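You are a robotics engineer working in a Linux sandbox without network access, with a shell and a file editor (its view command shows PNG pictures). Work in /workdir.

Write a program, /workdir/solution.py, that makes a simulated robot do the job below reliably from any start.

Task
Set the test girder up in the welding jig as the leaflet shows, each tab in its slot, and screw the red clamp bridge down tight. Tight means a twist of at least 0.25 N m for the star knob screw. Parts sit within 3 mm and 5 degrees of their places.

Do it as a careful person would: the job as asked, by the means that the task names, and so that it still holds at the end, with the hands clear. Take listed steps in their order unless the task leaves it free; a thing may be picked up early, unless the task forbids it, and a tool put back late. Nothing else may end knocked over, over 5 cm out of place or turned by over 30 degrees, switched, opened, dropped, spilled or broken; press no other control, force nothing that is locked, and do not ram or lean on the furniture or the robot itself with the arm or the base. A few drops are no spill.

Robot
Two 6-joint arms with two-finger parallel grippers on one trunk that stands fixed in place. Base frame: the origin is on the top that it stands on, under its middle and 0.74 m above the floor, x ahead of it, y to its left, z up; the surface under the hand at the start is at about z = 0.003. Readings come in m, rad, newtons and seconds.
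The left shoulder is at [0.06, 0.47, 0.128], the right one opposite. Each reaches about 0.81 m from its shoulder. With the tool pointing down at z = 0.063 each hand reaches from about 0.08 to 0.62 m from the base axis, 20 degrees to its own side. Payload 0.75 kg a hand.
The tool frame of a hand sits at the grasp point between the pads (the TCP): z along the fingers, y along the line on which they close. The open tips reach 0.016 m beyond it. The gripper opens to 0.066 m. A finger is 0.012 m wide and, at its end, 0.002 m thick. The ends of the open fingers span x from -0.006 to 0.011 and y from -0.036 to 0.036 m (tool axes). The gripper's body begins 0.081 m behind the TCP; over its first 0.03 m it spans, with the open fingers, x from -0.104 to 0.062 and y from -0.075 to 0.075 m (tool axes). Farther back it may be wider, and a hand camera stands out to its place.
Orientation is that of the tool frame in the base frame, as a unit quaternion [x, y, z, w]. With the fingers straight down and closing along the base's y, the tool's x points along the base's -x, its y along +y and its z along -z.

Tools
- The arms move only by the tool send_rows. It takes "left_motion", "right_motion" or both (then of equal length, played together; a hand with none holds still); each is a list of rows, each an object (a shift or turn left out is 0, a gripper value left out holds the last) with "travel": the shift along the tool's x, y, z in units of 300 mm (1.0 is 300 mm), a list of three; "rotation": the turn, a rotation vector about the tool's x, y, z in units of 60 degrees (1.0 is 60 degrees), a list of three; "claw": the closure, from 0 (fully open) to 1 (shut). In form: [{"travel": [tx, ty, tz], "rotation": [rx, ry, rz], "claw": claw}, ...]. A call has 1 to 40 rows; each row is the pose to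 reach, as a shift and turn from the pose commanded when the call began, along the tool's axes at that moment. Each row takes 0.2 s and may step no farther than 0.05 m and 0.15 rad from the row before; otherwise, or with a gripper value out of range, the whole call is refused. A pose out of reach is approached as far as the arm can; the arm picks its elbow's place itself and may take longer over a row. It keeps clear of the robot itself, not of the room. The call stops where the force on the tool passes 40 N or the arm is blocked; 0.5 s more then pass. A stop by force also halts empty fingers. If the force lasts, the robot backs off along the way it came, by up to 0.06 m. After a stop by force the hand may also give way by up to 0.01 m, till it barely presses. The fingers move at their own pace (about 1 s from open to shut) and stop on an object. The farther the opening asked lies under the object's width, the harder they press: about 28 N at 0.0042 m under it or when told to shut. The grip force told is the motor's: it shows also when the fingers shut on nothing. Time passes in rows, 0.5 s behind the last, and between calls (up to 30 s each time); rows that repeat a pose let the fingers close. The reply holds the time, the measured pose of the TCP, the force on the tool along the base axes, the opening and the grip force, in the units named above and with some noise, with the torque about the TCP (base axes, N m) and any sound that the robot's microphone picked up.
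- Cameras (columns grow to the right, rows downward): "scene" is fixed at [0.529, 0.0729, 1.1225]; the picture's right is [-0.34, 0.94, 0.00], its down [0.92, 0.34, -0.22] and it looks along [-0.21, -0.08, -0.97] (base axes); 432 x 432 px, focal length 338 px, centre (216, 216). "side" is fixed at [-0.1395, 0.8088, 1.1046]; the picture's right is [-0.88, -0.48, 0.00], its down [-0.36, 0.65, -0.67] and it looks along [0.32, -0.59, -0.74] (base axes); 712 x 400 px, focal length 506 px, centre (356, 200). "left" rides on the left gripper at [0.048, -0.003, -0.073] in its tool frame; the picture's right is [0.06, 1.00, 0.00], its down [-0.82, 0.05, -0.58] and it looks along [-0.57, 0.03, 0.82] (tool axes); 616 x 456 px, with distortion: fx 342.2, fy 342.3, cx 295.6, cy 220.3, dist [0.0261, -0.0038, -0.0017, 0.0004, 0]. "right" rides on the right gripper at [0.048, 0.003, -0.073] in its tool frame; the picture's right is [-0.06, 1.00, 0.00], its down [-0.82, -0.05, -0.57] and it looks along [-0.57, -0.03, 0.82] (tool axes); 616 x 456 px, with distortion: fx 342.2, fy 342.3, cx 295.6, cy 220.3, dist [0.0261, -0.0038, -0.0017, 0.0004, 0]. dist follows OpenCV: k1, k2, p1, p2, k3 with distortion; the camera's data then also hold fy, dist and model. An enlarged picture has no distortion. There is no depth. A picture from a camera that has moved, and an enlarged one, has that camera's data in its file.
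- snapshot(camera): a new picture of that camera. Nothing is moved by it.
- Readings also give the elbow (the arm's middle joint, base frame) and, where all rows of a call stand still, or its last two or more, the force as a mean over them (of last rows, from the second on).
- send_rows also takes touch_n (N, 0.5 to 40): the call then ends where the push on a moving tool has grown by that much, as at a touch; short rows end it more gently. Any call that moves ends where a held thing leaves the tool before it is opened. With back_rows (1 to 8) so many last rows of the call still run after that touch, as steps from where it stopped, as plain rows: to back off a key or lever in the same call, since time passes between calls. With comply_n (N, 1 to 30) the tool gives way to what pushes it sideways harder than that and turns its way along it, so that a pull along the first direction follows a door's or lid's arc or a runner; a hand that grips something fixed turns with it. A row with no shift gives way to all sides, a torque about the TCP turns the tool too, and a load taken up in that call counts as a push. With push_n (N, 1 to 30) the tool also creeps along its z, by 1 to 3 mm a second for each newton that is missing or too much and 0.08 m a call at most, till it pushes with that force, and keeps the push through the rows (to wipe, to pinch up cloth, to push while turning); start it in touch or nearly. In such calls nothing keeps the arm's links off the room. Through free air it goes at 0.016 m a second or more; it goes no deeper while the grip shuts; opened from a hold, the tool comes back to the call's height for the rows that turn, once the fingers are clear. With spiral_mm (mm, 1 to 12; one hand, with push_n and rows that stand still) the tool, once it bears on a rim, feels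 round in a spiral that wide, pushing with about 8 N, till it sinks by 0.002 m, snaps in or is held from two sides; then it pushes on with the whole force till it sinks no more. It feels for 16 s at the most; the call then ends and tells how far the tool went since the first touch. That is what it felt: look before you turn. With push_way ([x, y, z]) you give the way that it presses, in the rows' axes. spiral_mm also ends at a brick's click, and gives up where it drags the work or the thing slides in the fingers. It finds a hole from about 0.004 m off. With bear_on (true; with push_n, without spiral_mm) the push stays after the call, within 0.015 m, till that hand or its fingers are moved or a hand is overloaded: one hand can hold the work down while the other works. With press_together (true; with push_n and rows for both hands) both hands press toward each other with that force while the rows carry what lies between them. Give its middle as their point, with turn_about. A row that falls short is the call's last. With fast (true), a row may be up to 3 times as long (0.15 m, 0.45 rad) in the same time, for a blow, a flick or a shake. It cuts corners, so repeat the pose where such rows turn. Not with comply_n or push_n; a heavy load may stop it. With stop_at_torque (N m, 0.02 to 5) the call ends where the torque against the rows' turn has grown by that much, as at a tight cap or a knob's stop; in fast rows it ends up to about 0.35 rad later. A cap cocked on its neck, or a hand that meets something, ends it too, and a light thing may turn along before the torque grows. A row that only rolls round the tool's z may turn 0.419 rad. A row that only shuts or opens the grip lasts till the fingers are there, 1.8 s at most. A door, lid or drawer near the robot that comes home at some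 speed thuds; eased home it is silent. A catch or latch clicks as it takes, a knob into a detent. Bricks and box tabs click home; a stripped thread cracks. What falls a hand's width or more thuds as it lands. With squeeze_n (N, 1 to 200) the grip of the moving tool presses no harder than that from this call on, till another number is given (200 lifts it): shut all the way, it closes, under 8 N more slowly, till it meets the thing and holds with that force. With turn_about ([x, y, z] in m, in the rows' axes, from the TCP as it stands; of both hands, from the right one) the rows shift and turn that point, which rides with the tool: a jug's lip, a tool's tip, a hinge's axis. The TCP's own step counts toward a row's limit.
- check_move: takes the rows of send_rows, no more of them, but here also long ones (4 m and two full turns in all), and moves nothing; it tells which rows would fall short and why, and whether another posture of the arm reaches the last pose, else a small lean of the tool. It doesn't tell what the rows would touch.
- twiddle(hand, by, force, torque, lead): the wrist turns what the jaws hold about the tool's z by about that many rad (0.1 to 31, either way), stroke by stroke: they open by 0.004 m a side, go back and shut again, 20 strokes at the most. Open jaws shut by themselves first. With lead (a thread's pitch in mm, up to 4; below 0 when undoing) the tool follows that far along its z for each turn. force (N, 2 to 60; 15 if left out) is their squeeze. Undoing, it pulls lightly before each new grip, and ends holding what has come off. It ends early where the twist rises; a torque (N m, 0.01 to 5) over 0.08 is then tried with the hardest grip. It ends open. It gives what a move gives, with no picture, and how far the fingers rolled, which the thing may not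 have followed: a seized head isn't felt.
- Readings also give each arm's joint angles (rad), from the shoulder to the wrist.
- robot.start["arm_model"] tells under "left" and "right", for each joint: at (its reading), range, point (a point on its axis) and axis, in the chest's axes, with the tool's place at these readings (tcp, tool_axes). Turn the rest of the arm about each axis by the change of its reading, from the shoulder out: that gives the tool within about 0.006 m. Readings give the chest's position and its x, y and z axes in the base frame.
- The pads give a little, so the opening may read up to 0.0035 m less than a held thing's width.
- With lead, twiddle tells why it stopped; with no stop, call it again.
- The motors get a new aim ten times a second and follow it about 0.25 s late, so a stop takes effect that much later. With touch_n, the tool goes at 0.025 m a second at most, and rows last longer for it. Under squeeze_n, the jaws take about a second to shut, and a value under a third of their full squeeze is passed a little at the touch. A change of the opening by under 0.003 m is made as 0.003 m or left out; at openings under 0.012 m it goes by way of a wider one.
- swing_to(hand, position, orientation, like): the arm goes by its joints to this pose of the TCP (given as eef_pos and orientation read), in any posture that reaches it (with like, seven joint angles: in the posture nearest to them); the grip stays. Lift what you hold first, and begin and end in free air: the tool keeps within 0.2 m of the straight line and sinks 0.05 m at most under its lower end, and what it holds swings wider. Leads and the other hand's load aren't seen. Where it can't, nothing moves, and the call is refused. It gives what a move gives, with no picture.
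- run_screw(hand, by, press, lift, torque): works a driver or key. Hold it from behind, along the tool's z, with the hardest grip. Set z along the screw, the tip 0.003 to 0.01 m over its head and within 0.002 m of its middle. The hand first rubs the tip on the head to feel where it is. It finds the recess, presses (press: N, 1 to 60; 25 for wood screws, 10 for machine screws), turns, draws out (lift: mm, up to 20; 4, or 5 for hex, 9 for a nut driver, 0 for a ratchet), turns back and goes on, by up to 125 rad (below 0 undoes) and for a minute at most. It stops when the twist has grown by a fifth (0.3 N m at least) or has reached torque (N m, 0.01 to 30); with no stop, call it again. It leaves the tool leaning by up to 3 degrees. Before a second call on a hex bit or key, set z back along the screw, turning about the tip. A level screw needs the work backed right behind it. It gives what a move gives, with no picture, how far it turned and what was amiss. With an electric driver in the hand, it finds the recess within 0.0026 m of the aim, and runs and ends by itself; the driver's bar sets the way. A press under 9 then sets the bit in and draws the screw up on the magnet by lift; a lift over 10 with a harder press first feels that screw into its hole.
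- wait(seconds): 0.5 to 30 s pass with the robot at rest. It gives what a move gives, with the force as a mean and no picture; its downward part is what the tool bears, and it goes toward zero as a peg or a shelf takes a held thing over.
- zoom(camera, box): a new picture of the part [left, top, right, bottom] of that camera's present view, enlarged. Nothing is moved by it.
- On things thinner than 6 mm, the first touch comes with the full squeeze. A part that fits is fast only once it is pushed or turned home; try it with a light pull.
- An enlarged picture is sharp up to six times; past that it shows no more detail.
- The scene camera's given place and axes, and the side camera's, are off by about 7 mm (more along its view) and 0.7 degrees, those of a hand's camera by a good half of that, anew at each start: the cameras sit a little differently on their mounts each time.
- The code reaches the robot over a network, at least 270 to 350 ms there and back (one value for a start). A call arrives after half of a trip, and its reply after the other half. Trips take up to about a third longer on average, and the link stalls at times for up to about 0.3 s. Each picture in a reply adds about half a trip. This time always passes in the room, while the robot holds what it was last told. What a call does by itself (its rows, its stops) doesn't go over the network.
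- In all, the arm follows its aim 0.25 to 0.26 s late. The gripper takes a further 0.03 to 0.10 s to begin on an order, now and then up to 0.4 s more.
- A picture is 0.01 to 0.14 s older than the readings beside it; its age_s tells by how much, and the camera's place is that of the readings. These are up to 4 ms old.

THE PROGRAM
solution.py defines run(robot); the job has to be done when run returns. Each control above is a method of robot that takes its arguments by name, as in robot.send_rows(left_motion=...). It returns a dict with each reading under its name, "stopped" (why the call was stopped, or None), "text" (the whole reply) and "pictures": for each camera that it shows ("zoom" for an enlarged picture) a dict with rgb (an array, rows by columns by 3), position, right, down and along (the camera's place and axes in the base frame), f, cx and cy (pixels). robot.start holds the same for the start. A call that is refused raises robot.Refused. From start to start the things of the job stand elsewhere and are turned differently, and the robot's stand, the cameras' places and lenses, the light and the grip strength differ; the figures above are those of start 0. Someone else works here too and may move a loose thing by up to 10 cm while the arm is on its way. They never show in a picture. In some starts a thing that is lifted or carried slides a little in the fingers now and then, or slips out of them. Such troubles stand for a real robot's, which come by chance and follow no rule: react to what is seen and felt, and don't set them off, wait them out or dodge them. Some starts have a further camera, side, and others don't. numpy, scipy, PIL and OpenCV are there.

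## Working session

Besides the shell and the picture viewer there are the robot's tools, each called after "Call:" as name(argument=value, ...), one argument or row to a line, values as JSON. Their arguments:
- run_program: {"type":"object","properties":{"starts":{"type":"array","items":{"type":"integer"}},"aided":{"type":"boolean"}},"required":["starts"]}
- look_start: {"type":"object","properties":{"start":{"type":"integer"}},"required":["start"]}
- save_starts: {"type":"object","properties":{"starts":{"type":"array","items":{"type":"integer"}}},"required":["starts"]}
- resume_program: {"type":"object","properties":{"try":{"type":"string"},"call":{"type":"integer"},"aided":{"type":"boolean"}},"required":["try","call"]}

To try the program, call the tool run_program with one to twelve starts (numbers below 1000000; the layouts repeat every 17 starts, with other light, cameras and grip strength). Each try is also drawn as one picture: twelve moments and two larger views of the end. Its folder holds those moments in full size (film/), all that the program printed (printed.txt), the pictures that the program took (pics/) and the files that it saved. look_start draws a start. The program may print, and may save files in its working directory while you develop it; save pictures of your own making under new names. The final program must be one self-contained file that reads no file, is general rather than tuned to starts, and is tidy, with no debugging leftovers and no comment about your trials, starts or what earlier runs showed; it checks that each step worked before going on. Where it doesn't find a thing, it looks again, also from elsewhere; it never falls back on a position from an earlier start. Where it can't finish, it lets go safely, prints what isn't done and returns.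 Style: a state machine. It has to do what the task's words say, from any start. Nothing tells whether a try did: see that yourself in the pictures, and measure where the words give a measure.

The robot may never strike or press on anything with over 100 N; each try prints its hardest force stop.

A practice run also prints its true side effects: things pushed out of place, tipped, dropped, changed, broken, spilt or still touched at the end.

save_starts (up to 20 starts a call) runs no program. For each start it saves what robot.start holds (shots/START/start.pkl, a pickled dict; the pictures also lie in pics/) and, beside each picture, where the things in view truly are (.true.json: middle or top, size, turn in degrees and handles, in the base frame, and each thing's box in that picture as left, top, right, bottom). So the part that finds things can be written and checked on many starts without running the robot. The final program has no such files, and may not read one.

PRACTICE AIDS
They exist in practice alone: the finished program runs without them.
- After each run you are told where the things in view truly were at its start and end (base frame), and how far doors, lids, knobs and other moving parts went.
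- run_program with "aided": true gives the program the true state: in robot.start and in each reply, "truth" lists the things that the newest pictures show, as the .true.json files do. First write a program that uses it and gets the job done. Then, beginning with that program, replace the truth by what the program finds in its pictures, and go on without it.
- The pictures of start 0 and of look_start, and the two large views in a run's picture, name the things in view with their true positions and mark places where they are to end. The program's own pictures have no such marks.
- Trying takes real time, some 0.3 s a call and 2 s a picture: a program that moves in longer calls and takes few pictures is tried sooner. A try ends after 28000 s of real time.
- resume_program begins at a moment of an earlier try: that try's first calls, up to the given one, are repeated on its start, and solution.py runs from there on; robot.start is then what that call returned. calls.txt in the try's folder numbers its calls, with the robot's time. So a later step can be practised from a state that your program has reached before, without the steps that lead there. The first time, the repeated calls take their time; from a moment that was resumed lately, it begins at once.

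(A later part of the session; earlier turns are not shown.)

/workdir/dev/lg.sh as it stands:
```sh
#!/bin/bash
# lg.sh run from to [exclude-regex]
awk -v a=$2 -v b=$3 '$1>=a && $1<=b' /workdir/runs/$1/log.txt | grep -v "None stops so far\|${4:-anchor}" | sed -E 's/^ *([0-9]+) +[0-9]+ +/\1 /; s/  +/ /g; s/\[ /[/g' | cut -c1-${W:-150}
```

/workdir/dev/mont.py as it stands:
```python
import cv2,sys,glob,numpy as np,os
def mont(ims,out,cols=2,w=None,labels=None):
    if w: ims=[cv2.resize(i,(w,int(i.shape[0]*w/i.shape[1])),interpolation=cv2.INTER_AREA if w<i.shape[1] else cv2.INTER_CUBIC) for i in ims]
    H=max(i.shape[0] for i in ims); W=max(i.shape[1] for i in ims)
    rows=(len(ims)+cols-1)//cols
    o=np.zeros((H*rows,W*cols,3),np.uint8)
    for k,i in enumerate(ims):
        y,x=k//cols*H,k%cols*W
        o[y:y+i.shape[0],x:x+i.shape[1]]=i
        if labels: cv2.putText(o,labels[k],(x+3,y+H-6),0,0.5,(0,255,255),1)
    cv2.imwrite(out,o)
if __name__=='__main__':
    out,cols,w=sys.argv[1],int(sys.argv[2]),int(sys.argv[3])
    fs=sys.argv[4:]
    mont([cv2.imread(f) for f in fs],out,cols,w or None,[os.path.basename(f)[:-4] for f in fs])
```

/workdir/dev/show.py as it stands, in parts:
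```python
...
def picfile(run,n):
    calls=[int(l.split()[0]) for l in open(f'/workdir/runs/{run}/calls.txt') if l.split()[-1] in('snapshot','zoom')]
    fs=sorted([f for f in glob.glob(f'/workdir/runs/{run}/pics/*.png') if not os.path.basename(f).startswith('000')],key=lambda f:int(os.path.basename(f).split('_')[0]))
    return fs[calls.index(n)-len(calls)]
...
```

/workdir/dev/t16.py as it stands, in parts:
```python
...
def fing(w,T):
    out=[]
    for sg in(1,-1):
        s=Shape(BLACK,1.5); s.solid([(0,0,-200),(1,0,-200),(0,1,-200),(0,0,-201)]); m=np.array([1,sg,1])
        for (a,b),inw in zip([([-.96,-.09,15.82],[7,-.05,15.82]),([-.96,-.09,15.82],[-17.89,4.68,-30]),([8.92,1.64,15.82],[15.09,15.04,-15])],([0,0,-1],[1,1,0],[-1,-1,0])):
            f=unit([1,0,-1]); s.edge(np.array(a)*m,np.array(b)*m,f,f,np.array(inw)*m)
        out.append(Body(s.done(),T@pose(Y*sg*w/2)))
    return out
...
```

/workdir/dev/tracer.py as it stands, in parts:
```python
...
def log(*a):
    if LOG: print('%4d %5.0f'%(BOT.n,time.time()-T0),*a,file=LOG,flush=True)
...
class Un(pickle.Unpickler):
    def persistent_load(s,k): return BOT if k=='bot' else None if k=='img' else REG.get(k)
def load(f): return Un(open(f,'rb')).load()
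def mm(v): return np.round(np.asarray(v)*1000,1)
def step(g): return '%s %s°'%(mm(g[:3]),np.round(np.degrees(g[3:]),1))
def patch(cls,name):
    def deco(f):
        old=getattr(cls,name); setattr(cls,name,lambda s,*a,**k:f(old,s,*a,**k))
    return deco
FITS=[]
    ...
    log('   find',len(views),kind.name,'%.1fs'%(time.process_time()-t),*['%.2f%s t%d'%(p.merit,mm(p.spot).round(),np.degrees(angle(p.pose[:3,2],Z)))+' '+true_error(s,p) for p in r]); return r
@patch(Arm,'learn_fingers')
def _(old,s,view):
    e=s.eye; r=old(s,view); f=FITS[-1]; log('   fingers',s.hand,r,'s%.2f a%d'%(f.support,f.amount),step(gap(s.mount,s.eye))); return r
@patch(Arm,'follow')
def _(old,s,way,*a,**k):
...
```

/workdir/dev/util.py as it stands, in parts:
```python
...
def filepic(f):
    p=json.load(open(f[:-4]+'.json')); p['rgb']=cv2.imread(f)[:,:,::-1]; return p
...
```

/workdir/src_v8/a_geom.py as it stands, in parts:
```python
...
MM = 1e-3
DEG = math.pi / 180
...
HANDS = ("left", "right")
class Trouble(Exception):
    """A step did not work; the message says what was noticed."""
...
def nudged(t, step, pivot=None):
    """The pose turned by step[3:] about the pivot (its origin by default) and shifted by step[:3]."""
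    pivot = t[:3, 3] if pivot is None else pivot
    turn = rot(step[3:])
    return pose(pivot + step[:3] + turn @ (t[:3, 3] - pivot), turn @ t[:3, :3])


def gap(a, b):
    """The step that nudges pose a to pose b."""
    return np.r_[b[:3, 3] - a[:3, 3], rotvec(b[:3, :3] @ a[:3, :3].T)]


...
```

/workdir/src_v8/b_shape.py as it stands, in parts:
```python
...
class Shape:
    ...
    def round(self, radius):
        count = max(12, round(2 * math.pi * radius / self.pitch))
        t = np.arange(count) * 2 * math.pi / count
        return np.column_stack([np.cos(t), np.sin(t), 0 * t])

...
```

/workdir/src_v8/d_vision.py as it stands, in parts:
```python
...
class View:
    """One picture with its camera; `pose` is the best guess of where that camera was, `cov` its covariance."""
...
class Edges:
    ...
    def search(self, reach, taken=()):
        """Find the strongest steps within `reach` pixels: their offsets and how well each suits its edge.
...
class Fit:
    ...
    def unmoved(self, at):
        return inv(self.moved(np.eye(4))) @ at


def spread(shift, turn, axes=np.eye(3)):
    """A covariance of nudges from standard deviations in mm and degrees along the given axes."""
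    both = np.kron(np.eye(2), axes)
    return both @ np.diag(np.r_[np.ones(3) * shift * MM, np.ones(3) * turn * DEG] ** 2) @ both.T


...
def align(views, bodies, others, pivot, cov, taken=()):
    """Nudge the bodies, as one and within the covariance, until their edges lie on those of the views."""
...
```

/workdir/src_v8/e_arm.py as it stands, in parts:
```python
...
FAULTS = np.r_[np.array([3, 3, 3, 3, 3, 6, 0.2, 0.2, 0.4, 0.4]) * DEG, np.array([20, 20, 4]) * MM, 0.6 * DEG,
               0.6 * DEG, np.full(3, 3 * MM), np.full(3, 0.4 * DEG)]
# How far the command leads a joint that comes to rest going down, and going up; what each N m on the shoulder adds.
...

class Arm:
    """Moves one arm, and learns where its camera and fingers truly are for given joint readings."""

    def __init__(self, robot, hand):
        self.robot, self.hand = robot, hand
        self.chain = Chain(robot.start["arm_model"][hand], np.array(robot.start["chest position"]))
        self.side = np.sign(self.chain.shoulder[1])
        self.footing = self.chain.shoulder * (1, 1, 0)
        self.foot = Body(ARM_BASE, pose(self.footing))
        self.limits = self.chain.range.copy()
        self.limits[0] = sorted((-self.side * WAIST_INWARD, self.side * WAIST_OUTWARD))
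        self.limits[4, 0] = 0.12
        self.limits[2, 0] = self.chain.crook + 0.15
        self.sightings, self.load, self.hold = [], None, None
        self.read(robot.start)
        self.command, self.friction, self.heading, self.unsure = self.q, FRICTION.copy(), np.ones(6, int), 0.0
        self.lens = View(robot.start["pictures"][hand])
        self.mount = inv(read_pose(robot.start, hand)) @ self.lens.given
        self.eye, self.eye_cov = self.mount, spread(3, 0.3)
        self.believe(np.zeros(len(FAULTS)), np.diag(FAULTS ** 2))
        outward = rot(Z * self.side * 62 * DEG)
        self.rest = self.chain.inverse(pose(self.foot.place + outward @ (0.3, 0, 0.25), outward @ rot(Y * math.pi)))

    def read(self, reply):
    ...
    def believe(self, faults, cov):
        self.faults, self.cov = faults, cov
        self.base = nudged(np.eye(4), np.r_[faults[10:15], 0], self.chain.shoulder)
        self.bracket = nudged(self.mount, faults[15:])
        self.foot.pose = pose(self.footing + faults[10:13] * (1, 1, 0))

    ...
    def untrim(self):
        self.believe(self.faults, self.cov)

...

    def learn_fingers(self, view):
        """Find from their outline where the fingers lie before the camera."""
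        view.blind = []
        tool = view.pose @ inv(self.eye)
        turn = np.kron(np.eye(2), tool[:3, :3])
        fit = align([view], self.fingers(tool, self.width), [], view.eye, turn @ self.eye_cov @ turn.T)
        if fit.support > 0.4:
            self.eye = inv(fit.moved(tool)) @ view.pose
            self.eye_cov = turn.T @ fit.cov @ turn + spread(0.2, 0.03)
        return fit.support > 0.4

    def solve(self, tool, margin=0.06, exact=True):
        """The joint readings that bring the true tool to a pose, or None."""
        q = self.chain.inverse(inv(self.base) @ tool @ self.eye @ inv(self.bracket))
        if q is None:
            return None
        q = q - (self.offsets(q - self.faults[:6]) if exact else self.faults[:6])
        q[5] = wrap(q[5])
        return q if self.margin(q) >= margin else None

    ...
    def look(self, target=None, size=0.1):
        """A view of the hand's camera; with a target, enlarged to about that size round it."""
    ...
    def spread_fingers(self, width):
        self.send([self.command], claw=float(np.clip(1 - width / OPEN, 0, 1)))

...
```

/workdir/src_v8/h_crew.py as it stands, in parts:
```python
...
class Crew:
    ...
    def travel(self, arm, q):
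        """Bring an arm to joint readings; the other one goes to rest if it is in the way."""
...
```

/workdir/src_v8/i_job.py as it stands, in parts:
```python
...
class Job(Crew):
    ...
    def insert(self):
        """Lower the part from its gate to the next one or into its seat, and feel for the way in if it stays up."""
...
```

```bash
cd /workdir; cat dev/util.py | sed -n 1,78p; grep -n "fingers" runs/028_start110/log.txt | head -6
```

```text
import sys,pickle,glob,json; sys.path[:0]=['/workdir/src','/workdir/dev']
from d_vision import *
from mont import mont
np.set_printoptions(precision=2,suppress=True,linewidth=170)
def draw(view,bodies,others=(),scale=2,colour=(0,255,0),im=None,box=None):
    if im is None: im=cv2.resize(np.clip(view.rgb[:,:,::-1],0,255).astype(np.uint8),None,fx=scale,fy=scale,interpolation=cv2.INTER_CUBIC)
    e=Edges([view],bodies,others)
    if len(e.points):
        e.search(3); b,_=e.match(np.zeros(len(e.points)),1.2)
        for p,q in zip(e.pixels,b):
            c=tuple(int(round(x*16)) for x in (p+0.5)*scale-0.5)
            cv2.circle(im,c,14,colour if q>0.35 else (255,0,255),-1,cv2.LINE_AA,4)
    return im
def rectify(view,T,xs,ys,res=8):
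    gx,gy=np.meshgrid(np.arange(xs[0],xs[1],1/res),np.arange(ys[0],ys[1],1/res))
    px=view.project(apply(T,np.stack([gx,gy,0*gx],-1)*MM)).astype(np.float32)
    return cv2.remap(view.rgb,px[...,0],px[...,1],cv2.INTER_CUBIC)
def snaps(run):
    return [(tag,h,r0,r['pictures'][h if tag=='snap' else 'zoom']) for tag,h,r0,r in pickle.load(open(f'/workdir/runs/{run}/log.pkl','rb')) if tag in('snap','zoom')]
from scipy.spatial import cKDTree
def bundle(build,P,free,views,rounds=4,cov=None,reach=(5,4,3,3,3,3,3,3),quiet=False,others=()):
    """build(P)->list of bodies; refines P[free] and the views' poses."""
    cov=spread(5,2) if cov is None else cov
    for it in range(rounds):
        B=build(P); Bs=[build({**P,k:P[k]+0.01}) for k in free]
        H=np.eye(len(free))/4.0; g=np.zeros(len(free)); keep=[]
        for v in views:
            e=Edges([v],B+getattr(v,"parts",[]),others)
            if len(e.points)<10: continue
            e.search(reach[it]); borne,target=e.match(np.zeros(len(e.points)),reach[it]/2.5)
            A=np.zeros((len(e.points),len(free)))
            for j,B2 in enumerate(Bs):
                pts=np.vstack([apply(b.pose,b.shape.outline(apply(inv(b.pose),v.eye))[:,:3]) for b in B2])
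                d,i=cKDTree(pts).query(e.points); A[:,j]=np.where(d<1e-4,((pts[i]-e.points)*e.pull).sum(1)/0.01,0)
            piv=e.points.mean(0); S=e.slopes(piv); w=e.weight*borne/0.5
            Hc=np.linalg.inv(repivot(cov,v.eye,piv) )+S.T@(S*w[:,None]); Hci=np.linalg.inv(Hc); Hx=S.T@(A*w[:,None]); gc=S.T@(w*target)
            H+=A.T@(A*w[:,None])-Hx.T@Hci@Hx; g+=A.T@(w*target)-Hx.T@Hci@gc
            keep.append((v,piv,Hci,Hx,gc,(e.weight@borne)/e.weight.sum()))
        dp=np.linalg.solve(H,g) if free else g
        for k,d in zip(free,dp): P[k]+=d
        for v,piv,Hci,Hx,gc,_ in keep:
            v.pose=inv(nudged(np.eye(4),Hci@(gc-Hx@dp),piv))@v.pose
    sd=np.sqrt(np.diag(np.linalg.inv(H))) if free else []
    if not quiet: print(' '.join('%s=%.2f(%.2f)'%(k,P[k],s) for k,s in zip(free,sd))); print('support',np.array([k[-1] for k in keep]))
    return P
def grid(im,xs,ys,res,step=10):
    im=np.clip(im[:,:,::-1],0,255).astype(np.uint8).copy()
    for x in range(int(np.ceil(xs[0]/step))*step,int(xs[1]),step):
        u=int((x-xs[0])*res); cv2.line(im,(u,0),(u,8),(0,0,255),1)
        if x%(2*step)==0: cv2.putText(im,str(x),(u-10,20),0,0.35,(0,0,255),1)
        for y in range(int(np.ceil(ys[0]/step))*step,int(ys[1]),step): cv2.circle(im,(u,int((y-ys[0])*res)),1,(0,0,255),-1)
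    for y in range(int(np.ceil(ys[0]/step))*step,int(ys[1]),step):
        if y%(2*step)==0: cv2.putText(im,str(y),(0,int((y-ys[0])*res)+4),0,0.35,(0,0,255),1)
    return im
def filepic(f):
    p=json.load(open(f[:-4]+'.json')); p['rgb']=cv2.imread(f)[:,:,::-1]; return p
def fingers0(view,T,w):
    out=[]
    for sg in(1,-1):
        s=Shape(); s.solid([(x,sg*(w*500+y),16) for x in(-7,7) for y in(-1,3)]+[(x,sg*(w*500+y),-30) for x in(-14,14) for y in(0,32)]+[(x,sg*(w*500+y),-75) for x in(-22,22) for y in(0,40)])
        out.append(Body(s.done(),view.pose@inv(view.given)@T))
    return out
def grav(c,q):
    T,p,a=c.frames(q); out=np.zeros(6)
    for m,pt,n in((0.8,(p[1]+p[2])/2,2),(0.7,(p[2]+p[3])/2,3),(0.9,p[4]+T[:3,2]*0.09,6)):
        out[:n]+=(np.cross(pt-p[:n],-Z*9.8*m)*a[:n]).sum(1)
    return out
_d=pickle.load(open('/workdir/shots/3/start.pkl','rb'))
C3={h:Chain(_d['arm_model'][h],np.array(_d['chest position'])) for h in HANDS}
def view3(h,r,p):
    """start 3 picture with the offline calibration"""
    x=pickle.load(open('/workdir/dev/kin3.pkl','rb')); v=View(p); c=C3[h]; T=read_pose(r,h); q=c.inverse(T); M=inv(T)@v.given
    o=x[4+26*(h=='right'):][:26]
    T=nudged(c.forward(q+o[:6]*DEG+o[12:18]*grav(c,q)*DEG),np.r_[o[18:21]*MM,o[21:23]*DEG,0],c.shoulder)
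    v.tool=T; v.mount=nudged(M,np.r_[o[6:9]*MM,o[9:12]*DEG]); v.pose=T@v.mount; v.w=r[h+'_gripper_width']
    v.blind=[]
    for b in fingers0(v,np.eye(4),v.w): v.blind.append(Body(b.shape,T))
    return v
14:  15    64    fingers left True s0.97 a77 [ 3.   5.9 -0.7] [-0.2  0.3 -0. ]°
16:  17    66    fingers left True s0.98 a93 [ 3.1  6.1 -1.1] [-0.2  0.4  0.1]°
18:  19    69    fingers left True s0.98 a102 [ 2.9  6.3 -0.8] [-0.1  0.4  0.3]°
33:  34   104    fingers right True s0.65 a60 [ 3.9 -0.5  5.1] [0.2 0.  0. ]°
35:  36   106    fingers right False s0.38 a42 [ 3.9 -0.5  5.1] [0.2 0.  0. ]°
37:  38   108    fingers right False s0.08 a9 [ 3.9 -0.5  5.1] [0.2 0.  0. ]°
```

```bash
cd /workdir; python - <<'E'
import sys; sys.path.insert(0,'dev'); from ed import *
cut('e_arm','    def learn_fingers(self, view):','    def solve(self','''    def learn_fingers(self):
        """Find from their outline at three openings where the fingers lie before the camera; returns whether that worked."""
        looks = []
        for width in (12 * MM, 36 * MM, OPEN):
            self.spread_fingers(width)
            looks.append((self.look(), self.fingers(np.eye(4), self.width)))
        support, self.eye = max((fit_fingers(looks[first:] + looks[:first], self.mount, size)
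                                 for first in range(3) for size in (3, 6)), key=lambda entry: entry[0])
        return support > 0.8

''')
sub('e_arm','''class Arm:''','''def fit_fingers(looks, eye, size):
    """The mean support for the fingers in some views, and the camera's pose in the tool's frame, to within `size` mm."""
    cov, supports = spread(size, 0.3), []
    for view, fingers in looks:
        view.pose, view.blind = eye, []
        fit = align([view], fingers, [], view.eye, cov)
        eye, cov = fit.unmoved(eye), fit.cov + spread(0.2, 0.03)
        supports.append(fit.support)
    return np.mean(supports), eye


class Arm:''')
sub('e_arm','''        self.eye, self.eye_cov = self.mount, spread(3, 0.3)
''','''        self.eye = self.mount
''')
E
cat > dev/fing.py <<'E'
import sys,glob,os,re; sys.path[:0]=['/workdir/dev']
from show import *
for d in sys.argv[1:]:
    run=os.path.basename(d); L=open(d+'/log.txt').read().split('\n'); out=[]
    for hand in HANDS:
        looks=[]
        for a,b in zip(L,L[1:]):
            if re.search(r' fingers '+hand,b) and len(looks)<3:
                p=filepic(picfile(run,int(b.split()[0]))); w=float(re.search(r'-> ([\d.]+)',a).group(1))*MM
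                looks.append((View(p),Arm.fingers(np.eye(4),w)))
        job=load(sorted(glob.glob(d+'/ck/*'))[0])[0]; arm=job.arms[hand=='right']
        R=[fit_fingers(looks[f:]+looks[:f],arm.mount,s) for f in range(3) for s in (3,6)]
        s,e=max(R,key=lambda r:r[0]); out.append('%s %s'%(' '.join('%d'%(r[0]*100) for r in R),step(gap(arm.mount,e))))
    print(run,' | '.join(out),flush=True)
E
python dev/fing.py runs/028_* runs/023_* runs/022_* runs/027_*
```

```text
028_start102 95 95 95 95 95 95 [ 0.2 -6.8  1.2] [-0.2  0.2  0. ]° | 89 89 89 89 89 89 [ 1.7 -3.3 -1.5] [ 0.5 -0.  -0.4]°
028_start103 95 95 95 95 95 95 [-2.6  2.9  8.7] [-0.1  0.5  0.2]° | 83 83 83 83 83 83 [ 7.   4.3 -7. ] [ 0.1  0.3 -0. ]°
028_start106 94 94 93 93 93 93 [ 1.4  2.3 -0.6] [ 0.2  0.4 -0.3]° | 88 88 88 88 88 88 [ 1.8  0.2 -3.1] [-0.1 -0.1 -0. ]°
028_start110 97 97 97 97 97 97 [ 2.9  6.3 -0.8] [-0.1  0.4  0.3]° | 56 58 48 90 46 90 [ 12.4  -1.8 -13.1] [ 0.1  0.1 -0.4]°
023_start85 97 97 97 97 97 97 [ 4.3  4.4 -5.3] [0.1 0.1 0. ]° | 91 91 91 91 91 91 [ 1.4  1.8 -3.5] [-0.3 -0.   0.3]°
023_start86 97 97 97 97 97 97 [ 1.3 -2.1 -2.6] [-0.4  0.3 -0. ]° | 91 91 11 90 11 90 [-11.3  -1.3   6.5] [0.4 0.  0. ]°
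023_start89 91 91 91 91 91 91 [2.8 0.2 2.3] [ 0.1  0.  -0. ]° | 91 91 91 91 91 91 [0.2 0.5 1.5] [0.1 0.2 0.2]°
023_start93 97 97 97 97 97 97 [ 0.8 -0.8  2.9] [-0.4  0.1 -0.3]° | 86 86 86 86 86 86 [4.9 2.2 0.8] [ 0.6 -0.1  0.2]°
022_start68 97 97 97 97 97 97 [ 1.2  0.1 -1. ] [-0.8 -0.  -0.1]° | 88 88 87 87 87 87 [2.1 1.9 6. ] [-0.2  0.3 -0.1]°
022_start69 95 95 95 95 95 95 [-0.3 -0.1  0.1] [-0.4  0.  -0. ]° | 89 89 89 89 89 89 [ 1.5  0.2 -5.3] [-0.3 -0.   0.1]°
022_start70 96 96 96 96 96 96 [-5.9  4.   3.7] [ 0.2 -0.1 -0.2]° | 93 93 93 93 93 93 [ 0.5  0.5 -3. ] [-0.  -0.2  0. ]°
022_start71 93 93 93 93 93 93 [ 0.6 -3.7 -0.1] [-0.1  0.1  0.2]° | 90 90 89 89 89 89 [ 7.5  0.1 -2.9] [ 0.1 -0.2  0.3]°
027_start22 96 96 96 96 96 96 [ 0.8 -4.   6. ] [ 0.4  0.  -0.1]° | 91 91 91 91 91 91 [-0.8 -1.5 -0.8] [ 0.4  0.  -0.3]°
027_start24 95 95 95 95 95 95 [-0.6  3.2  7.6] [-0.1 -0.3  0.3]° | 93 93 93 93 93 93 [ 0.1 -0.7 -3.2] [ 0.1 -0.1  0.2]°
027_start30 97 97 97 97 97 97 [-0.2  0.8 -0.5] [-0.3  0.3  0.3]° | 90 90 90 90 90 90 [0.9 1.8 1.8] [-0.  -0.   0.1]°
027_start70 96 96 96 96 96 96 [-5.9  4.   3.7] [ 0.2 -0.1 -0.2]° | 93 93 93 93 93 93 [ 0.5  0.5 -3. ] [-0.  -0.2  0. ]°
```

```bash
cd /workdir; cat > /tmp/t.py <<'E'
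import sys,glob,os; sys.path[:0]=['/workdir/dev']
from tracer import *
for d in sys.argv[1:]:
    job=load(sorted(glob.glob(d+'/ck/*'))[-1])[0]
    for a in job.arms: print(d[-11:],a.hand[0],len(a.sightings),'eye',step(gap(a.mount,a.eye)),'bracket',step(gap(a.mount,a.bracket)),'sd',mm(np.sqrt(np.diag(a.cov))[15:18]),np.degrees(a.faults[:6]).round(1),np.degrees(a.faults[6:10]).round(2))
E
python /tmp/t.py runs/028_* runs/022_start7* runs/023_start86
```

```text
28_start102 l 49 eye [ 0.2 -6.8  1.2] [-0.2  0.2  0. ]° bracket [-0.3 -5.7  0.1] [-0.1  0.1  0.1]° sd [0.1 0.3 0.2] [ 0.3  0.2 -0.3  0.3  0.9  0.9] [ 0.01  0.06 -0.03 -0.06]
28_start102 r 69 eye [ 1.7 -3.3 -1.5] [ 0.5 -0.  -0.4]° bracket [ 2.3 -2.5 -1.3] [ 0.3 -0.1  0. ]° sd [0.1 0.4 0.2] [ 0.8 -0.  -0.2 -1.6  0.6 -2.9] [-0.   -0.03 -0.04  0.05]
28_start103 l 114 eye [-2.6  2.9  8.7] [-0.1  0.5  0.2]° bracket [-2.9  2.5  7.7] [ 0.   0.4 -0. ]° sd [0.  0.3 0.1] [-0.1 -0.1  0.8  0.4 -0.2  1.2] [-0.01 -0.12  0.09  0.14]
28_start103 r 122 eye [ 7.   4.3 -7. ] [ 0.1  0.3 -0. ]° bracket [ 5.8  3.8 -7.3] [-0.1  0.2 -0.1]° sd [0.1 0.4 0.1] [-0.6  0.3  0.2  2.2  0.9 -1.2] [-0.   -0.07 -0.13 -0.07]
28_start106 l 92 eye [ 1.4  2.2 -0.6] [ 0.2  0.4 -0.3]° bracket [ 1.4  2.3 -0.5] [ 0.3  0.3 -0. ]° sd [0.1 0.3 0.2] [ 1.1 -0.3 -0.4 -3.8 -3.4 -1.1] [-0.    0.05  0.26  0.2 ]
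28_start106 r 98 eye [ 1.7  0.2 -3.1] [-0.1 -0.1 -0. ]° bracket [ 0.8  0.  -2.3] [-0.3 -0.2 -0. ]° sd [0.1 0.3 0.1] [ 1.2 -0.3  0.6 -3.5 -0.4 -4.1] [ 0.   -0.07  0.    0.19]
28_start110 l 51 eye [ 2.9  6.3 -0.8] [-0.1  0.4  0.3]° bracket [ 2.8  5.9 -1.3] [ 0.   0.3 -0.1]° sd [0.1 0.4 0.3] [ 0.4  0.3  0.1  2.   2.7 -2.4] [-0.04 -0.14  0.15  0.18]
28_start110 r 23 eye [ 3.9 -0.5  5.1] [0.2 0.  0. ]° bracket [ 11.3  -1.5 -12.3] [-0.1  0.   0. ]° sd [0.2 0.4 0.5] [ 1.3 -0.5  0.2 -1.5  1.4 -2.3] [-0.01  0.05  0.08 -0.01]
022_start70 l 114 eye [-5.9  4.   3.7] [ 0.2 -0.1 -0.2]° bracket [-6.5  4.7  2.8] [ 0.4 -0.1 -0.1]° sd [0.  0.3 0.1] [-0.8 -0.  -0.5  1.4 -0.3  0.7] [ 0.    0.1   0.03 -0.06]
022_start70 r 91 eye [ 0.5  0.5 -3. ] [-0.  -0.2  0. ]° bracket [ 0.8  0.9 -2.3] [-0.2 -0.3 -0. ]° sd [0.1 0.3 0.2] [-0.9  0.3 -0.3  1.7  1.6 -1.6] [ 0.   -0.02  0.03  0.04]
022_start71 l 113 eye [ 0.6 -3.7 -0.1] [-0.1  0.1  0.2]° bracket [ 0.4 -3.8 -1.1] [-0.1  0.1  0.1]° sd [0.1 0.3 0.1] [ 0.6  0.2 -0.1  0.5 -0.2  5. ] [ 0.   -0.01 -0.11 -0.02]
022_start71 r 103 eye [ 7.5  0.1 -2.9] [ 0.1 -0.2  0.3]° bracket [ 6.7 -1.2 -1.9] [-0.1 -0.3  0.1]° sd [0.1 0.4 0.1] [ 1.1  0.4  0.7 -1.1  0.9  7.1] [-0.01 -0.08  0.09  0.09]
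023_start86 l 56 eye [ 1.3 -2.1 -2.6] [-0.4  0.3 -0. ]° bracket [ 0.9 -1.6 -3.4] [-0.1  0.1  0. ]° sd [0.1 0.3 0.2] [-0.4 -0.3  0.5  0.6 -0.2  0.8] [-0.   -0.04 -0.03  0.04]
023_start86 r 37 eye [-11.3  -1.3   6.5] [0.4 0.  0. ]° bracket [-10.8  -1.2   7.2] [0.4 0.1 0. ]° sd [0.1 0.3 0.2] [-0.9  0.4 -0.2  2.2  0.9 -1.2] [ 0.01  0.04  0.03 -0.06]
```

```bash
cd /workdir; python - <<'E'
import sys; sys.path.insert(0,'dev'); from ed import *
cut('e_arm','def fit_fingers(','class Arm:','''def fit_fingers(looks, eye, size):
    """The mean support for the fingers in some views, and the camera's pose in the tool's frame from a guess at it."""
    cov, supports = spread((3, 3, 7), 0.3, eye[:3, :3]) * size ** 2, []
    for view, fingers in looks:
        view.pose, view.blind = eye, []
        fit = align([view], fingers, [], view.eye, cov)
        eye, cov = fit.unmoved(eye), fit.cov + spread(0.2, 0.03)
        supports.append(fit.support)
    return np.mean(supports), eye


''')
cut('e_arm','    def learn_fingers(self):','    def solve(self','''    def learn_fingers(self):
        """Find from their outline where the fingers lie before the camera; returns whether that worked."""
        looks = []
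        for width in (12 * MM, 36 * MM, OPEN):
            self.spread_fingers(width)
            looks.append((self.look(), self.fingers(np.eye(4), self.width)))
        support, eye = max((fit_fingers(looks[first:] + looks[:first], self.mount, size)
                            for first in range(3) for size in (1, 2)), key=lambda entry: entry[0])
        if support > 0.72:
            self.eye = eye
            self.untrim()
        return support > 0.72

''')
sub('e_arm','self.bracket = nudged(self.mount, faults[15:])','self.bracket = nudged(self.eye, faults[15:])')
sub('e_arm','np.full(3, 3 * MM), np.full(3, 0.4 * DEG)]','np.full(3, 1 * MM), np.full(3, 0.3 * DEG)]')
sub('h_crew','''        for width in (12 * MM, 36 * MM, OPEN):
            arm.spread_fingers(width)
            arm.learn_fingers(arm.look())
''','''        for roll in (0, 1.2, -1.2):
            self.travel(arm, np.r_[arm.rest[:5], roll])
            if arm.learn_fingers():
                break
        else:
            raise Trouble(f"the {arm.hand} camera does not make out its fingers")
''')
cut('dev/tracer.py',"@patch(Arm,'learn_fingers')","@patch(Arm,'follow')",'''@patch(Arm,'learn_fingers')
def _(old,s):
    r=old(s); log('   fingers',s.hand,r,' '.join('%.2f'%f.support for f in FITS[-18:]),step(gap(s.mount,s.eye))); return r
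''')
sub('dev/tracer.py',"def load(f): return Un(open(f,'rb')).load()",'''def load(f):
    d=Un(open(f,'rb')).load()
    for a in d[0].arms if isinstance(d,tuple) else ():
        if hasattr(a,'eye_cov'): a.faults[15:]=gap(a.eye,a.bracket); del a.eye_cov
    return d''')
sub('dev/fing.py','for s in (3,6)','for s in (1,2)')
E
python - <<'E'
import sys; sys.path[:0]=['/workdir/dev']
from tracer import *
import pickle
class R: start=pickle.load(open('/workdir/shots/3/start.pkl','rb'))
print([Arm(R,h).rest for h in HANDS])
E
python dev/fing.py runs/028_start110 runs/023_start86 runs/028_start103; W=175 dev/lg.sh 028_start102 421 470 "anchor\|claw\|follow"
```

```text
[array([ 1.08, -0.19,  1.71, -0.  ,  1.62, -0.  ]), array([-1.08, -0.19,  1.71,  0.  ,  1.62,  0.  ])]
028_start110 97 97 97 97 97 97 [ 2.9  6.3 -0.9] [-0.1  0.4  0.3]° | 90 90 90 90 90 90 [ 12.6  -1.7 -13.3] [ 0.1  0.1 -0.4]°
023_start86 97 97 97 97 97 97 [ 1.3 -2.1 -2.6] [-0.4  0.3 -0.1]° | 91 91 90 90 90 90 [-11.3  -1.3   6.5] [0.4 0.  0. ]°
028_start103 95 95 95 95 95 95 [-2.6  2.9  8.7] [-0.1  0.5  0.2]° | 83 84 83 84 83 83 [ 7.   4.3 -7.1] [ 0.1  0.4 -0. ]°
421 track l end plate True g0 m29 s0.79 a31 st0.3 [0.2 -0.1 -0.2] [0.1 -0.2 0.3]° at [454.1 278. 39.8] ERR [0.3 0.3 0. ] tilt 0/0
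421 track l stiffener True g0 m11 s0.58 a19 st0.2 [0. 0.3 0. ] [0.2 0.2 -0. ]° at [453.5 368.3 39.6] ERR [0.2 0.5 -0.2] tilt 0/1
421 track l stiffener True g0 m11/8 s0.59 a19 st0.2 [0. 0.3 -0. ] [0.2 0.2 0.1]° at [453.8 323.2 39.6] ERR [0.2 0.5 -0.2] tilt 0/1
421 == grasp left stiffener [454. 323. 40.] -> jig [-16. 28. 6.] lean 0/0 cost 0.4
424 track l stiffener True g0 m10/4 s0.62 a20 st0.9 [0.3 0. 0.1] [-0.2 -0.8 1.2]° at [453.7 323.4 39.7] ERR [0.2 0.6 -0.1] tilt 0/0
429 advance left 4 short -0.5 miss [-0.4 -0.7 -0.5] [-0.2 -0.2 0.1]° w22.6 F [2. -1. 5.]
431 == carry 
432 track l stiffener True g0 m8 s0.61 a15 st0.9 [-0.3 0.2 -0.2] [0.2 0.9 0.1]° at [453.9 322.9 68. ] ERR [0.3 1.2 -0.7] tilt 0/1
432 HOLD [0.1 -0.6 -0.1] [-0.2 0.8 -0.1]°
436 track l+r stiffener True g0 m82/77/76/74 s0.80 a76 st2.0 [0.4 -0.6 0.2] [0. 0.8 0.3]° at [251.1 36.8 150. ] ERR [-0. 0.1 0.2] tilt 0/0
436 GAUGE toes [1. -1. 84.5] turn [-0.2 0.1 0.6] hold [1.1 0.2 -0.3] [0.1 -0.7 -0.3]°
436 == line_up 
439 track l+r stiffener True g0 m45/41/40/39 s0.63 a56 st2.0 [-1.1 -0.5 -0.4] [-0. -0.1 -0.5]° at [249.9 39.5 78.9] ERR [-0.2 -0.1 0.2] tilt 0/0
439 GAUGE toes [-0.1 2.2 13.4] turn [0.4 -0.2 -0.5] hold [-0.4 -1. 0.8] [0.1 0. 0.4]°
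439 == line_up 
442 track l+r bottom flange True g0 m172 s0.76 a150 st1.8 [-0. -0.1 -0.2] [0.1 -0. -0.2]° at [280.7 9.6 32.8] ERR [0.5 -0.2 -0.2] tilt 0/0
442 track l+r stiffener True g0 m37/33/35/29 s0.63 a49 st3.0 [-0.7 -1.5 0.4] [-0.4 0. -0.3]° at [261.1 37.7 76. ] ERR [-0.1 0. 0.2] tilt 0/0
442 GAUGE toes [-0.3 0.1 10.5] turn [-0.1 0.2 0.1] hold [-0.5 0.2 -0.2] [-0.3 0. 0.3]°
442 == line_up 
445 track l+r bottom flange True g0 m150 s0.69 a143 st1.7 [0. -0. -0.2] [0.1 0. -0. ]° at [280.8 9.6 32.8] ERR [0.5 -0.2 -0.2] tilt 0/0
445 track l+r stiffener True g0 m27/23/21/21 s0.58 a42 st3.0 [-0.1 -1.3 0.1] [-0.1 -0.3 -0.6]° at [265.1 37.8 76. ] ERR [0. 0.1 0.2] tilt 0/0
445 GAUGE toes [0.5 0.3 10.5] turn [0.1 -0.3 -0.7] hold [0.2 -0.2 0.3] [0.1 0.2 0.7]°
445 == insert 
448 advance left 3 short -0.6 miss [-0.3 -0.2 -0.6] [-0.1 -0.2 -0.1]° w4.0 F [3. -5. 13.]
450 track l+r bottom flange True g0 m86 s0.55 a106 st1.2 [-0. -0. -0.1] [0.1 0. -0. ]° at [280.7 9.6 32.9] ERR [0.4 -0.2 -0.1] tilt 0/0
450 track l+r stiffener True g1 m12/16/11/6 s0.54 a36 st2.5 [-0.1 0.2 4.7] [1.1 -0.1 1. ]° at [265. 38.3 69.6] ERR [-0.1 1.6 3.8] tilt 1/1
450 GAUGE toes [0.4 1.5 4.1] turn [1.2 -0.3 1. ] hold [0.5 -1.6 -4.5] [1.3 0.1 -1.1]°
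453 track l+r bottom flange True g0 m148 s0.71 a138 st1.5 [0. -0. -0.2] [0.1 0. -0. ]° at [280.7 9.6 32.8] ERR [0.5 -0.2 -0.2] tilt 0/0
453 track l+r stiffener True g0 m15/18/7/15 s0.47 a36 st2.4 [-0.4 -0.4 0.3] [0.8 0. 0. ]° at [264.6 38.8 75.2] ERR [0.5 2.2 3.4] tilt 0/2
453 GAUGE toes [-0.3 2.5 9.7] turn [2. 0.1 1.2] hold [-0.1 -1.1 -0.9] [0.9 -0.1 -0.1]°
453 == line_up 
456 track l+r bottom flange True g0 m132 s0.66 a130 st1.5 [0. 0. -0.2] [0.1 -0. -0. ]° at [280.8 9.6 32.8] ERR [0.5 -0.2 -0.2] tilt 0/0
456 track l+r stiffener True g0 m18/13/9/8 s0.49 a37 st2.3 [-0.2 -0.3 0.4] [0.8 -0.3 -0. ]° at [264.7 38.4 76.1] ERR [0.6 2.7 5.3] tilt 2/1
456 GAUGE toes [0. 1.4 10.6] turn [1. -0.2 -0.1] hold [0.7 -1.1 -0.2] [1. 0.2 0. ]°
459 track l+r bottom flange True g0 m67 s0.52 a92 st1.8 [0. 0. -0.3] [0.1 -0. -0. ]° at [280.8 9.7 32.7] ERR [0.5 -0.1 -0.3] tilt 0/0
459 track l+r stiffener True g0 m11/6/7/4 s0.44 a34 st2.7 [-0.6 -0.5 0.3] [0.7 -0.4 -0. ]° at [265.2 37.6 76. ] ERR [0.1 2.9 5.2] tilt 3/1
459 GAUGE toes [0.6 0.5 10.5] turn [0.9 -0.4 -0.1] hold [0.2 -1. -0.1] [0.9 0.4 -0. ]°
459 == insert 
460 advance left 1 short 10.2 miss [0.4 -0.7 10.2] [-0.6 -0.4 -0. ]° w4.1 F [4. -5. 18.]
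461 call send_rows {'push_n': 7, 'push_way': [0.01, -0.08, 1.0], 'spiral_mm': 2.5} None the left tool went since the first touch: [0.0002, 0.0011, -0.0008]
462 sync left OK [0.3 0. 0.2] [-0. 0. 0.]°
464 track l+r bottom flange True g0 m72 s0.51 a100 st0.8 [-0.2 -0.1 -0.1] [0.1 0. 0.1]° at [280.6 9.6 32.9] ERR [0.4 -0.2 -0.1] tilt 0/0
464 track l+r stiffener True g0 m9/7/5/2 s0.43 a32 st2.8 [0.1 -0.1 0.7] [1.1 -0.9 0.1]° at [265.9 38.5 75.6] ERR [0.9 4.9 3.9] tilt 5/1
464 GAUGE toes [1.9 1.4 10.1] turn [0.7 -1. 0.1] hold [0.3 -1.3 -0.8] [1.4 0.8 -0.1]°
467 track l+r bottom flange True g0 m109 s0.60 a119 st1.2 [0.1 0. -0.2] [0.1 0. -0. ]° at [280.7 9.6 32.8] ERR [0.5 -0.2 -0.2] tilt 0/0
467 track l+r stiffener True g0 m10/7/6/-0 s0.43 a34 st2.4 [0.1 0.1 0.8] [1.1 -0.5 0.2]° at [265.7 38.8 80. ] ERR [0.7 5.2 4.3] tilt 5/2
467 GAUGE toes [1.8 2.5 14.5] turn [1.9 -1.4 0.3] hold [0.5 -1.1 -0.9] [1.2 0.5 -0.3]°
467 == line_up 
```

```bash
cd /workdir; python dev/show.py 028_start102 4 380 444 445 445:raw 449:raw 449 450 450:raw 464:raw
```

```text
(no output)
```

View /tmp/s.png

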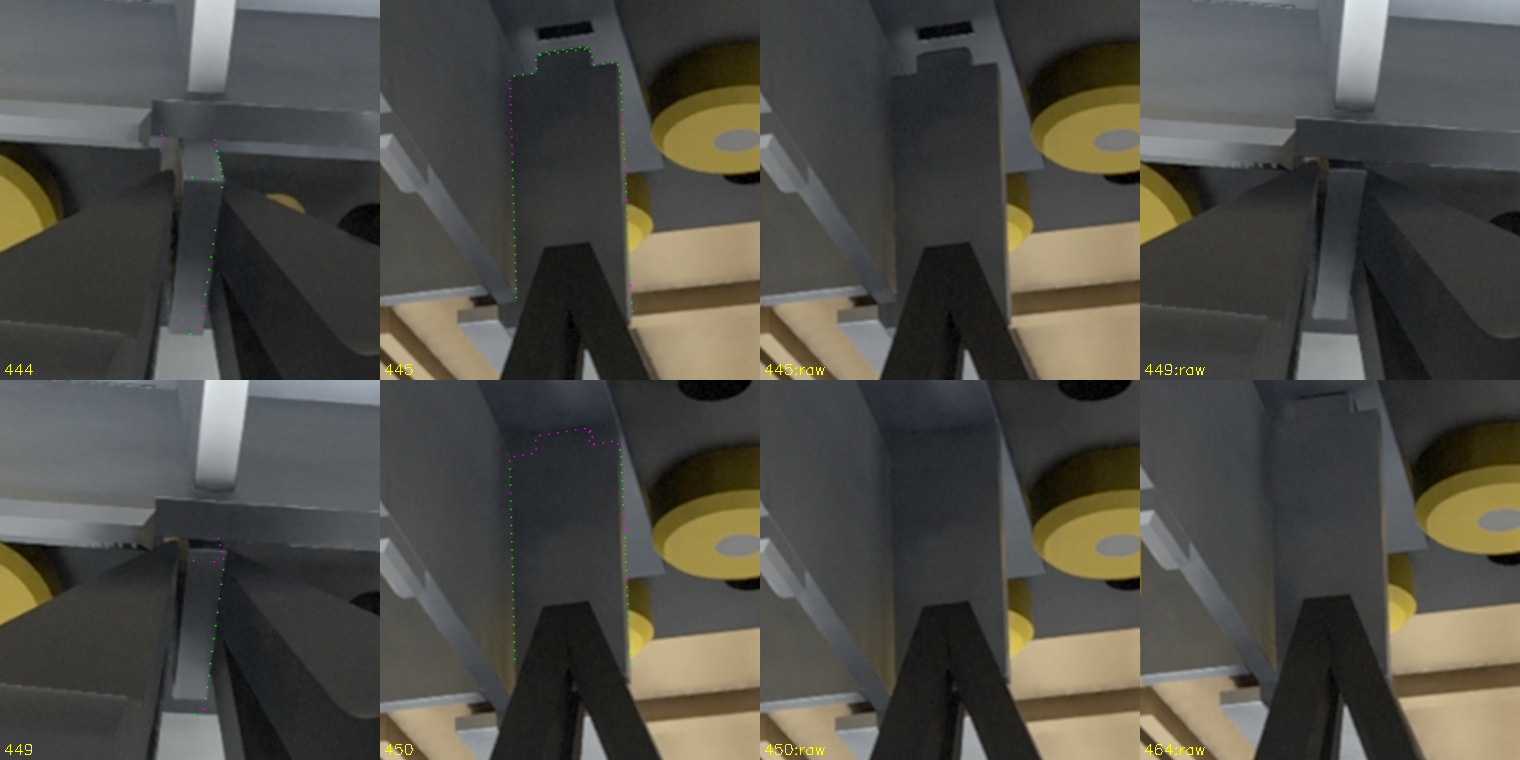

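```bash
cd /workdir; W=175 dev/lg.sh 028_start103 870 926 "anchor\|claw\|follow\|bridge True"
```

```text
870 find 3 star knob screw 11.3s 0.70[447. -178. 120.] t0 
870 track r+r+r star knob screw True g0 m125 s0.61 a143 st0.0 [-0. 0. 0.] [0. -0. 0.]° at [447.2 -177.6 119.6] 
870 cpu 15 s
870 == grasp right star knob screw [447. -178. 120.] -> jig [-50. 0. 94.] lean 39/40 cost 1.7
873 track r star knob screw True g0 m48/43 s0.88 a46 st1.0 [-0. 0.2 -1.2] [0.1 -0.2 0.5]° at [447.1 -177.5 118.4] 
877 advance right 3 short 0.2 miss [0.4 -1.3 -0.9] [-0. 0.1 -0.2]° w55.6 F [4. 1. 4.]
879 == carry 
880 track r star knob screw True g0 m48/44/42/41 s0.82 a47 st0.6 [0.1 -0.1 -0.3] [0.3 0.3 0.1]° at [448.1 -177.5 178.3] 
880 HOLD [0.3 1. -0.2] [0.1 0.5 -0.1]°
886 track r+l star knob screw True g0 m37/35/30/32 s0.48 a72 st2.6 [-0.7 -0.5 -0.7] [0.7 -0.5 -2.8]° at [222.5 146.8 240.2] 
886 GAUGE toes [-0.8 2.6 97.2] turn [0.3 -0.8 0.2] hold [1.6 0.4 1.9] [-2.2 1.1 1.8]°
886 == line_up 
890 track r+l star knob screw True g0 m38/39/37/36 s0.50 a75 st4.2 [-1. -2.8 -0.1] [-0.1 -0. -0.1]° at [224.8 142.8 237.1] 
890 GAUGE toes [-0.2 -1.6 94.1] turn [0.1 0.1 -0.1] hold [-1.8 0.2 -1.1] [-0. -0. -0.1]°
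894 track r+l star knob screw True g0 m51/47/45/44 s0.53 a80 st2.9 [-1.2 -0.7 0.2] [-0.1 0.1 -0.1]° at [224.3 145.1 235.5] 
894 GAUGE toes [-0.7 -0.1 92.5] turn [-0.3 0. -0.1] hold [0.4 -0.1 -0.5] [0.1 0.1 0.1]°
894 == insert 
896 advance right 2 short 68.6 miss [-1.3 -1.3 68.6] [0.6 -0.1 -0.2]° w38.6 F [6. 20. 8.]
898 track r+l star knob screw True g0 m49/45/44/42 s0.53 a80 st3.2 [-1.4 -1.1 -0.1] [-0.9 0.8 0. ]° at [223.5 143.4 230.8] 
898 GAUGE toes [-2.5 -1.6 87.8] turn [-0.2 0.6 -0.2] hold [-0.1 -0.4 -0.5] [0.6 -0.8 0.4]°
901 track r+l star knob screw True g0 m46/43/41/41 s0.54 a73 st3.2 [-1.3 -0.7 -1. ] [-0.5 0.5 -0.3]° at [223.6 144.5 254.5] 
901 GAUGE toes [-2.8 -1.2 111.5] turn [-0.5 0.8 0.1] hold [-0.2 -0. 0.6] [0.2 -0.3 0.5]°
901 == line_up 
904 track r+l star knob screw True g0 m45/42/39/40 s0.51 a78 st3.4 [-1.4 -1.1 -0.7] [-0.7 0.6 0. ]° at [225.1 144.5 234.1] 
904 GAUGE toes [-0.9 -1.7 91.1] turn [-0.7 0.6 -0.2] hold [-0.1 -0.4 0. ] [0.4 -0.6 0.2]°
907 track r+l star knob screw True g0 m48/44/40/40 s0.52 a78 st2.7 [-1. -1. -0.6] [-0.2 0.1 -0. ]° at [224.4 144.6 235. ] 
907 GAUGE toes [-0.5 -0.6 92. ] turn [-0.2 0. -0.3] hold [-0.2 0.1 -0.1] [0.1 -0.1 0. ]°
907 == insert 
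919 advance right 12 short 18.6 miss [-1.1 -0.5 18.6] [0.6 -0.2 0.3]° w38.6 F [6. 14. 3.]
920 call send_rows {'push_n': 7, 'push_way': [-0.65, -0.02, 0.76], 'spiral_mm': 2.5} None the right tool went since the first touch: [0.0012, -0.0008, -0.0025] | stops so far:
921 sync right OK [0.2 -0.1 0.1] [0. -0.1 0.2]°
923 track r+l star knob screw False g0 m-6/-6/-9/-10 s0.36 a44 st3.8 at [226.1 143.3 141.5] 
923 !! TROUBLE the star knob screw is not where it should be in the fingers
923 == recover 
924 == put_back 
```

```bash
cd /workdir; python dev/show.py 028_start103 4 380 906:full 907:full 922:full 923:full 906:full:raw 907:raw 922:full:raw 923:raw;  W=175 dev/lg.sh 028_start103 964 1003 "anchor\|claw\|follow\|bridge True"
```

```text
964 find 3 star knob screw 13.9s 0.64[448. -178. 120.] t0 
964 track r+r+r star knob screw True g0 m104 s0.56 a133 st0.0 [-0. -0. 0.] [0. -0. 0.1]° at [448.4 -177.9 119.8] 
964 cpu 18 s
964 == grasp right star knob screw [448. -178. 120.] -> jig [-50. 0. 94.] lean 49/50 cost 1.8
967 track r star knob screw True g0 m48/42 s0.81 a48 st1.0 [-0.1 0.6 -1. ] [0.3 -0.3 -0.5]° at [448.2 -177.4 118.7] 
971 advance right 3 short 0.2 miss [-0.3 -0.4 0.1] [0. -0.3 0.3]° w55.9 F [16. 5. -2.]
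973 == carry 
974 track r star knob screw True g0 m45/41/39/38 s0.77 a49 st1.6 [0.1 -0.7 -0.3] [-1.7 -0.4 -0.2]° at [447.3 -177. 179.9] 
974 HOLD [-0.1 0.6 -0.5] [0.3 -1.6 0.6]°
978 track r+l star knob screw True g0 m13/13/9/10 s0.42 a60 st3.9 [-0.5 -0.4 -2.7] [0.2 -0.3 1.6]° at [219. 149. 247.9] 
978 GAUGE toes [-3.2 4.7 104.9] turn [0.4 -1.5 0.1] hold [-0.8 1.1 2.2] [0.9 0.4 -1.4]°
978 == line_up 
983 track r+l star knob screw True g0 m14/14/13/13 s0.42 a62 st3.9 [0.7 -2. 0.7] [0.7 1.4 9.5]° at [229.3 143. 235.1] 
983 GAUGE toes [1. -1.4 92.2] turn [0.6 1.5 -0. ] hold [0.1 1.3 -2.1] [8.2 1.2 -5.2]°
988 track r+l star knob screw True g0 m14/12/9/9 s0.41 a52 st2.5 [-0.2 -1.5 -0.7] [0.5 0.4 -23.1]° at [226.5 144.7 235.1] 
988 GAUGE toes [1.1 -0.9 92.1] turn [0.1 -0. -0. ] hold [-0.6 0.4 -0.7] [-17.5 0.1 15.1]°
991 track r+l star knob screw True g0 m15/10/6/6 s0.41 a53 st1.9 [-0.7 -0.2 -0.6] [-0.3 0. -11.7]° at [225.9 146.9 236.4] 
991 GAUGE toes [0.4 0.5 93.4] turn [-0.1 0. -0.3] hold [0.5 0.4 0.4] [-8.9 -0.5 7.5]°
991 == insert 
993 advance right 2 short 68.3 miss [-1.1 0.2 68.3] [0.5 -0.4 0.1]° w38.4 F [4. 10. 1.]
995 track r+l star knob screw True g0 m21/17/14/14 s0.42 a59 st1.8 [-0.7 -0.4 -0.4] [-0.2 0.4 1.3]° at [224.6 146.7 231. ] 
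995 GAUGE toes [-0.9 0.8 88. ] turn [0.3 0. 0.1] hold [0.3 0.2 -0.4] [1.3 0.1 -0.5]°
998 track r+l star knob screw False g0 m1/1/-3/-3 s0.36 a50 st2.7 at [227.4 146.3 253.9] 
998 !! TROUBLE the star knob screw is not where it should be in the fingers
998 == recover 
999 == put_back 
1003 track r+l star knob screw False g1 m-8/-1/-4/-3 s0.36 a54 st2.3 at [451.7 -178.7 183.5] 
1003 !! TROUBLE the star knob screw is not where it should be in the fingers
1003 == recover 
```

View /tmp/s.png

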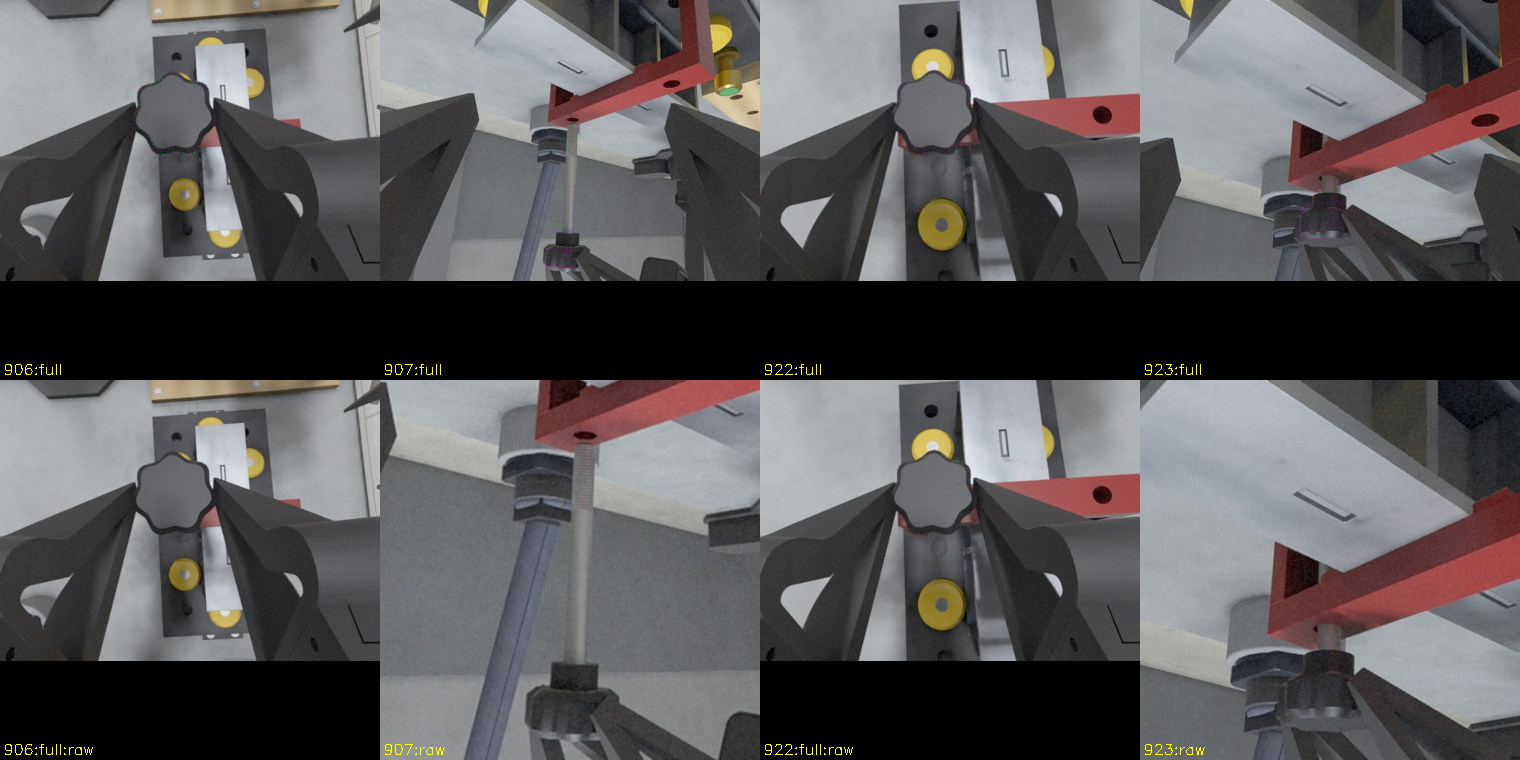

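```bash
cd /workdir; python dev/show.py 028_start103 4 380 906 922 923 880 974 990 997 998
```

```text
(no output)
```

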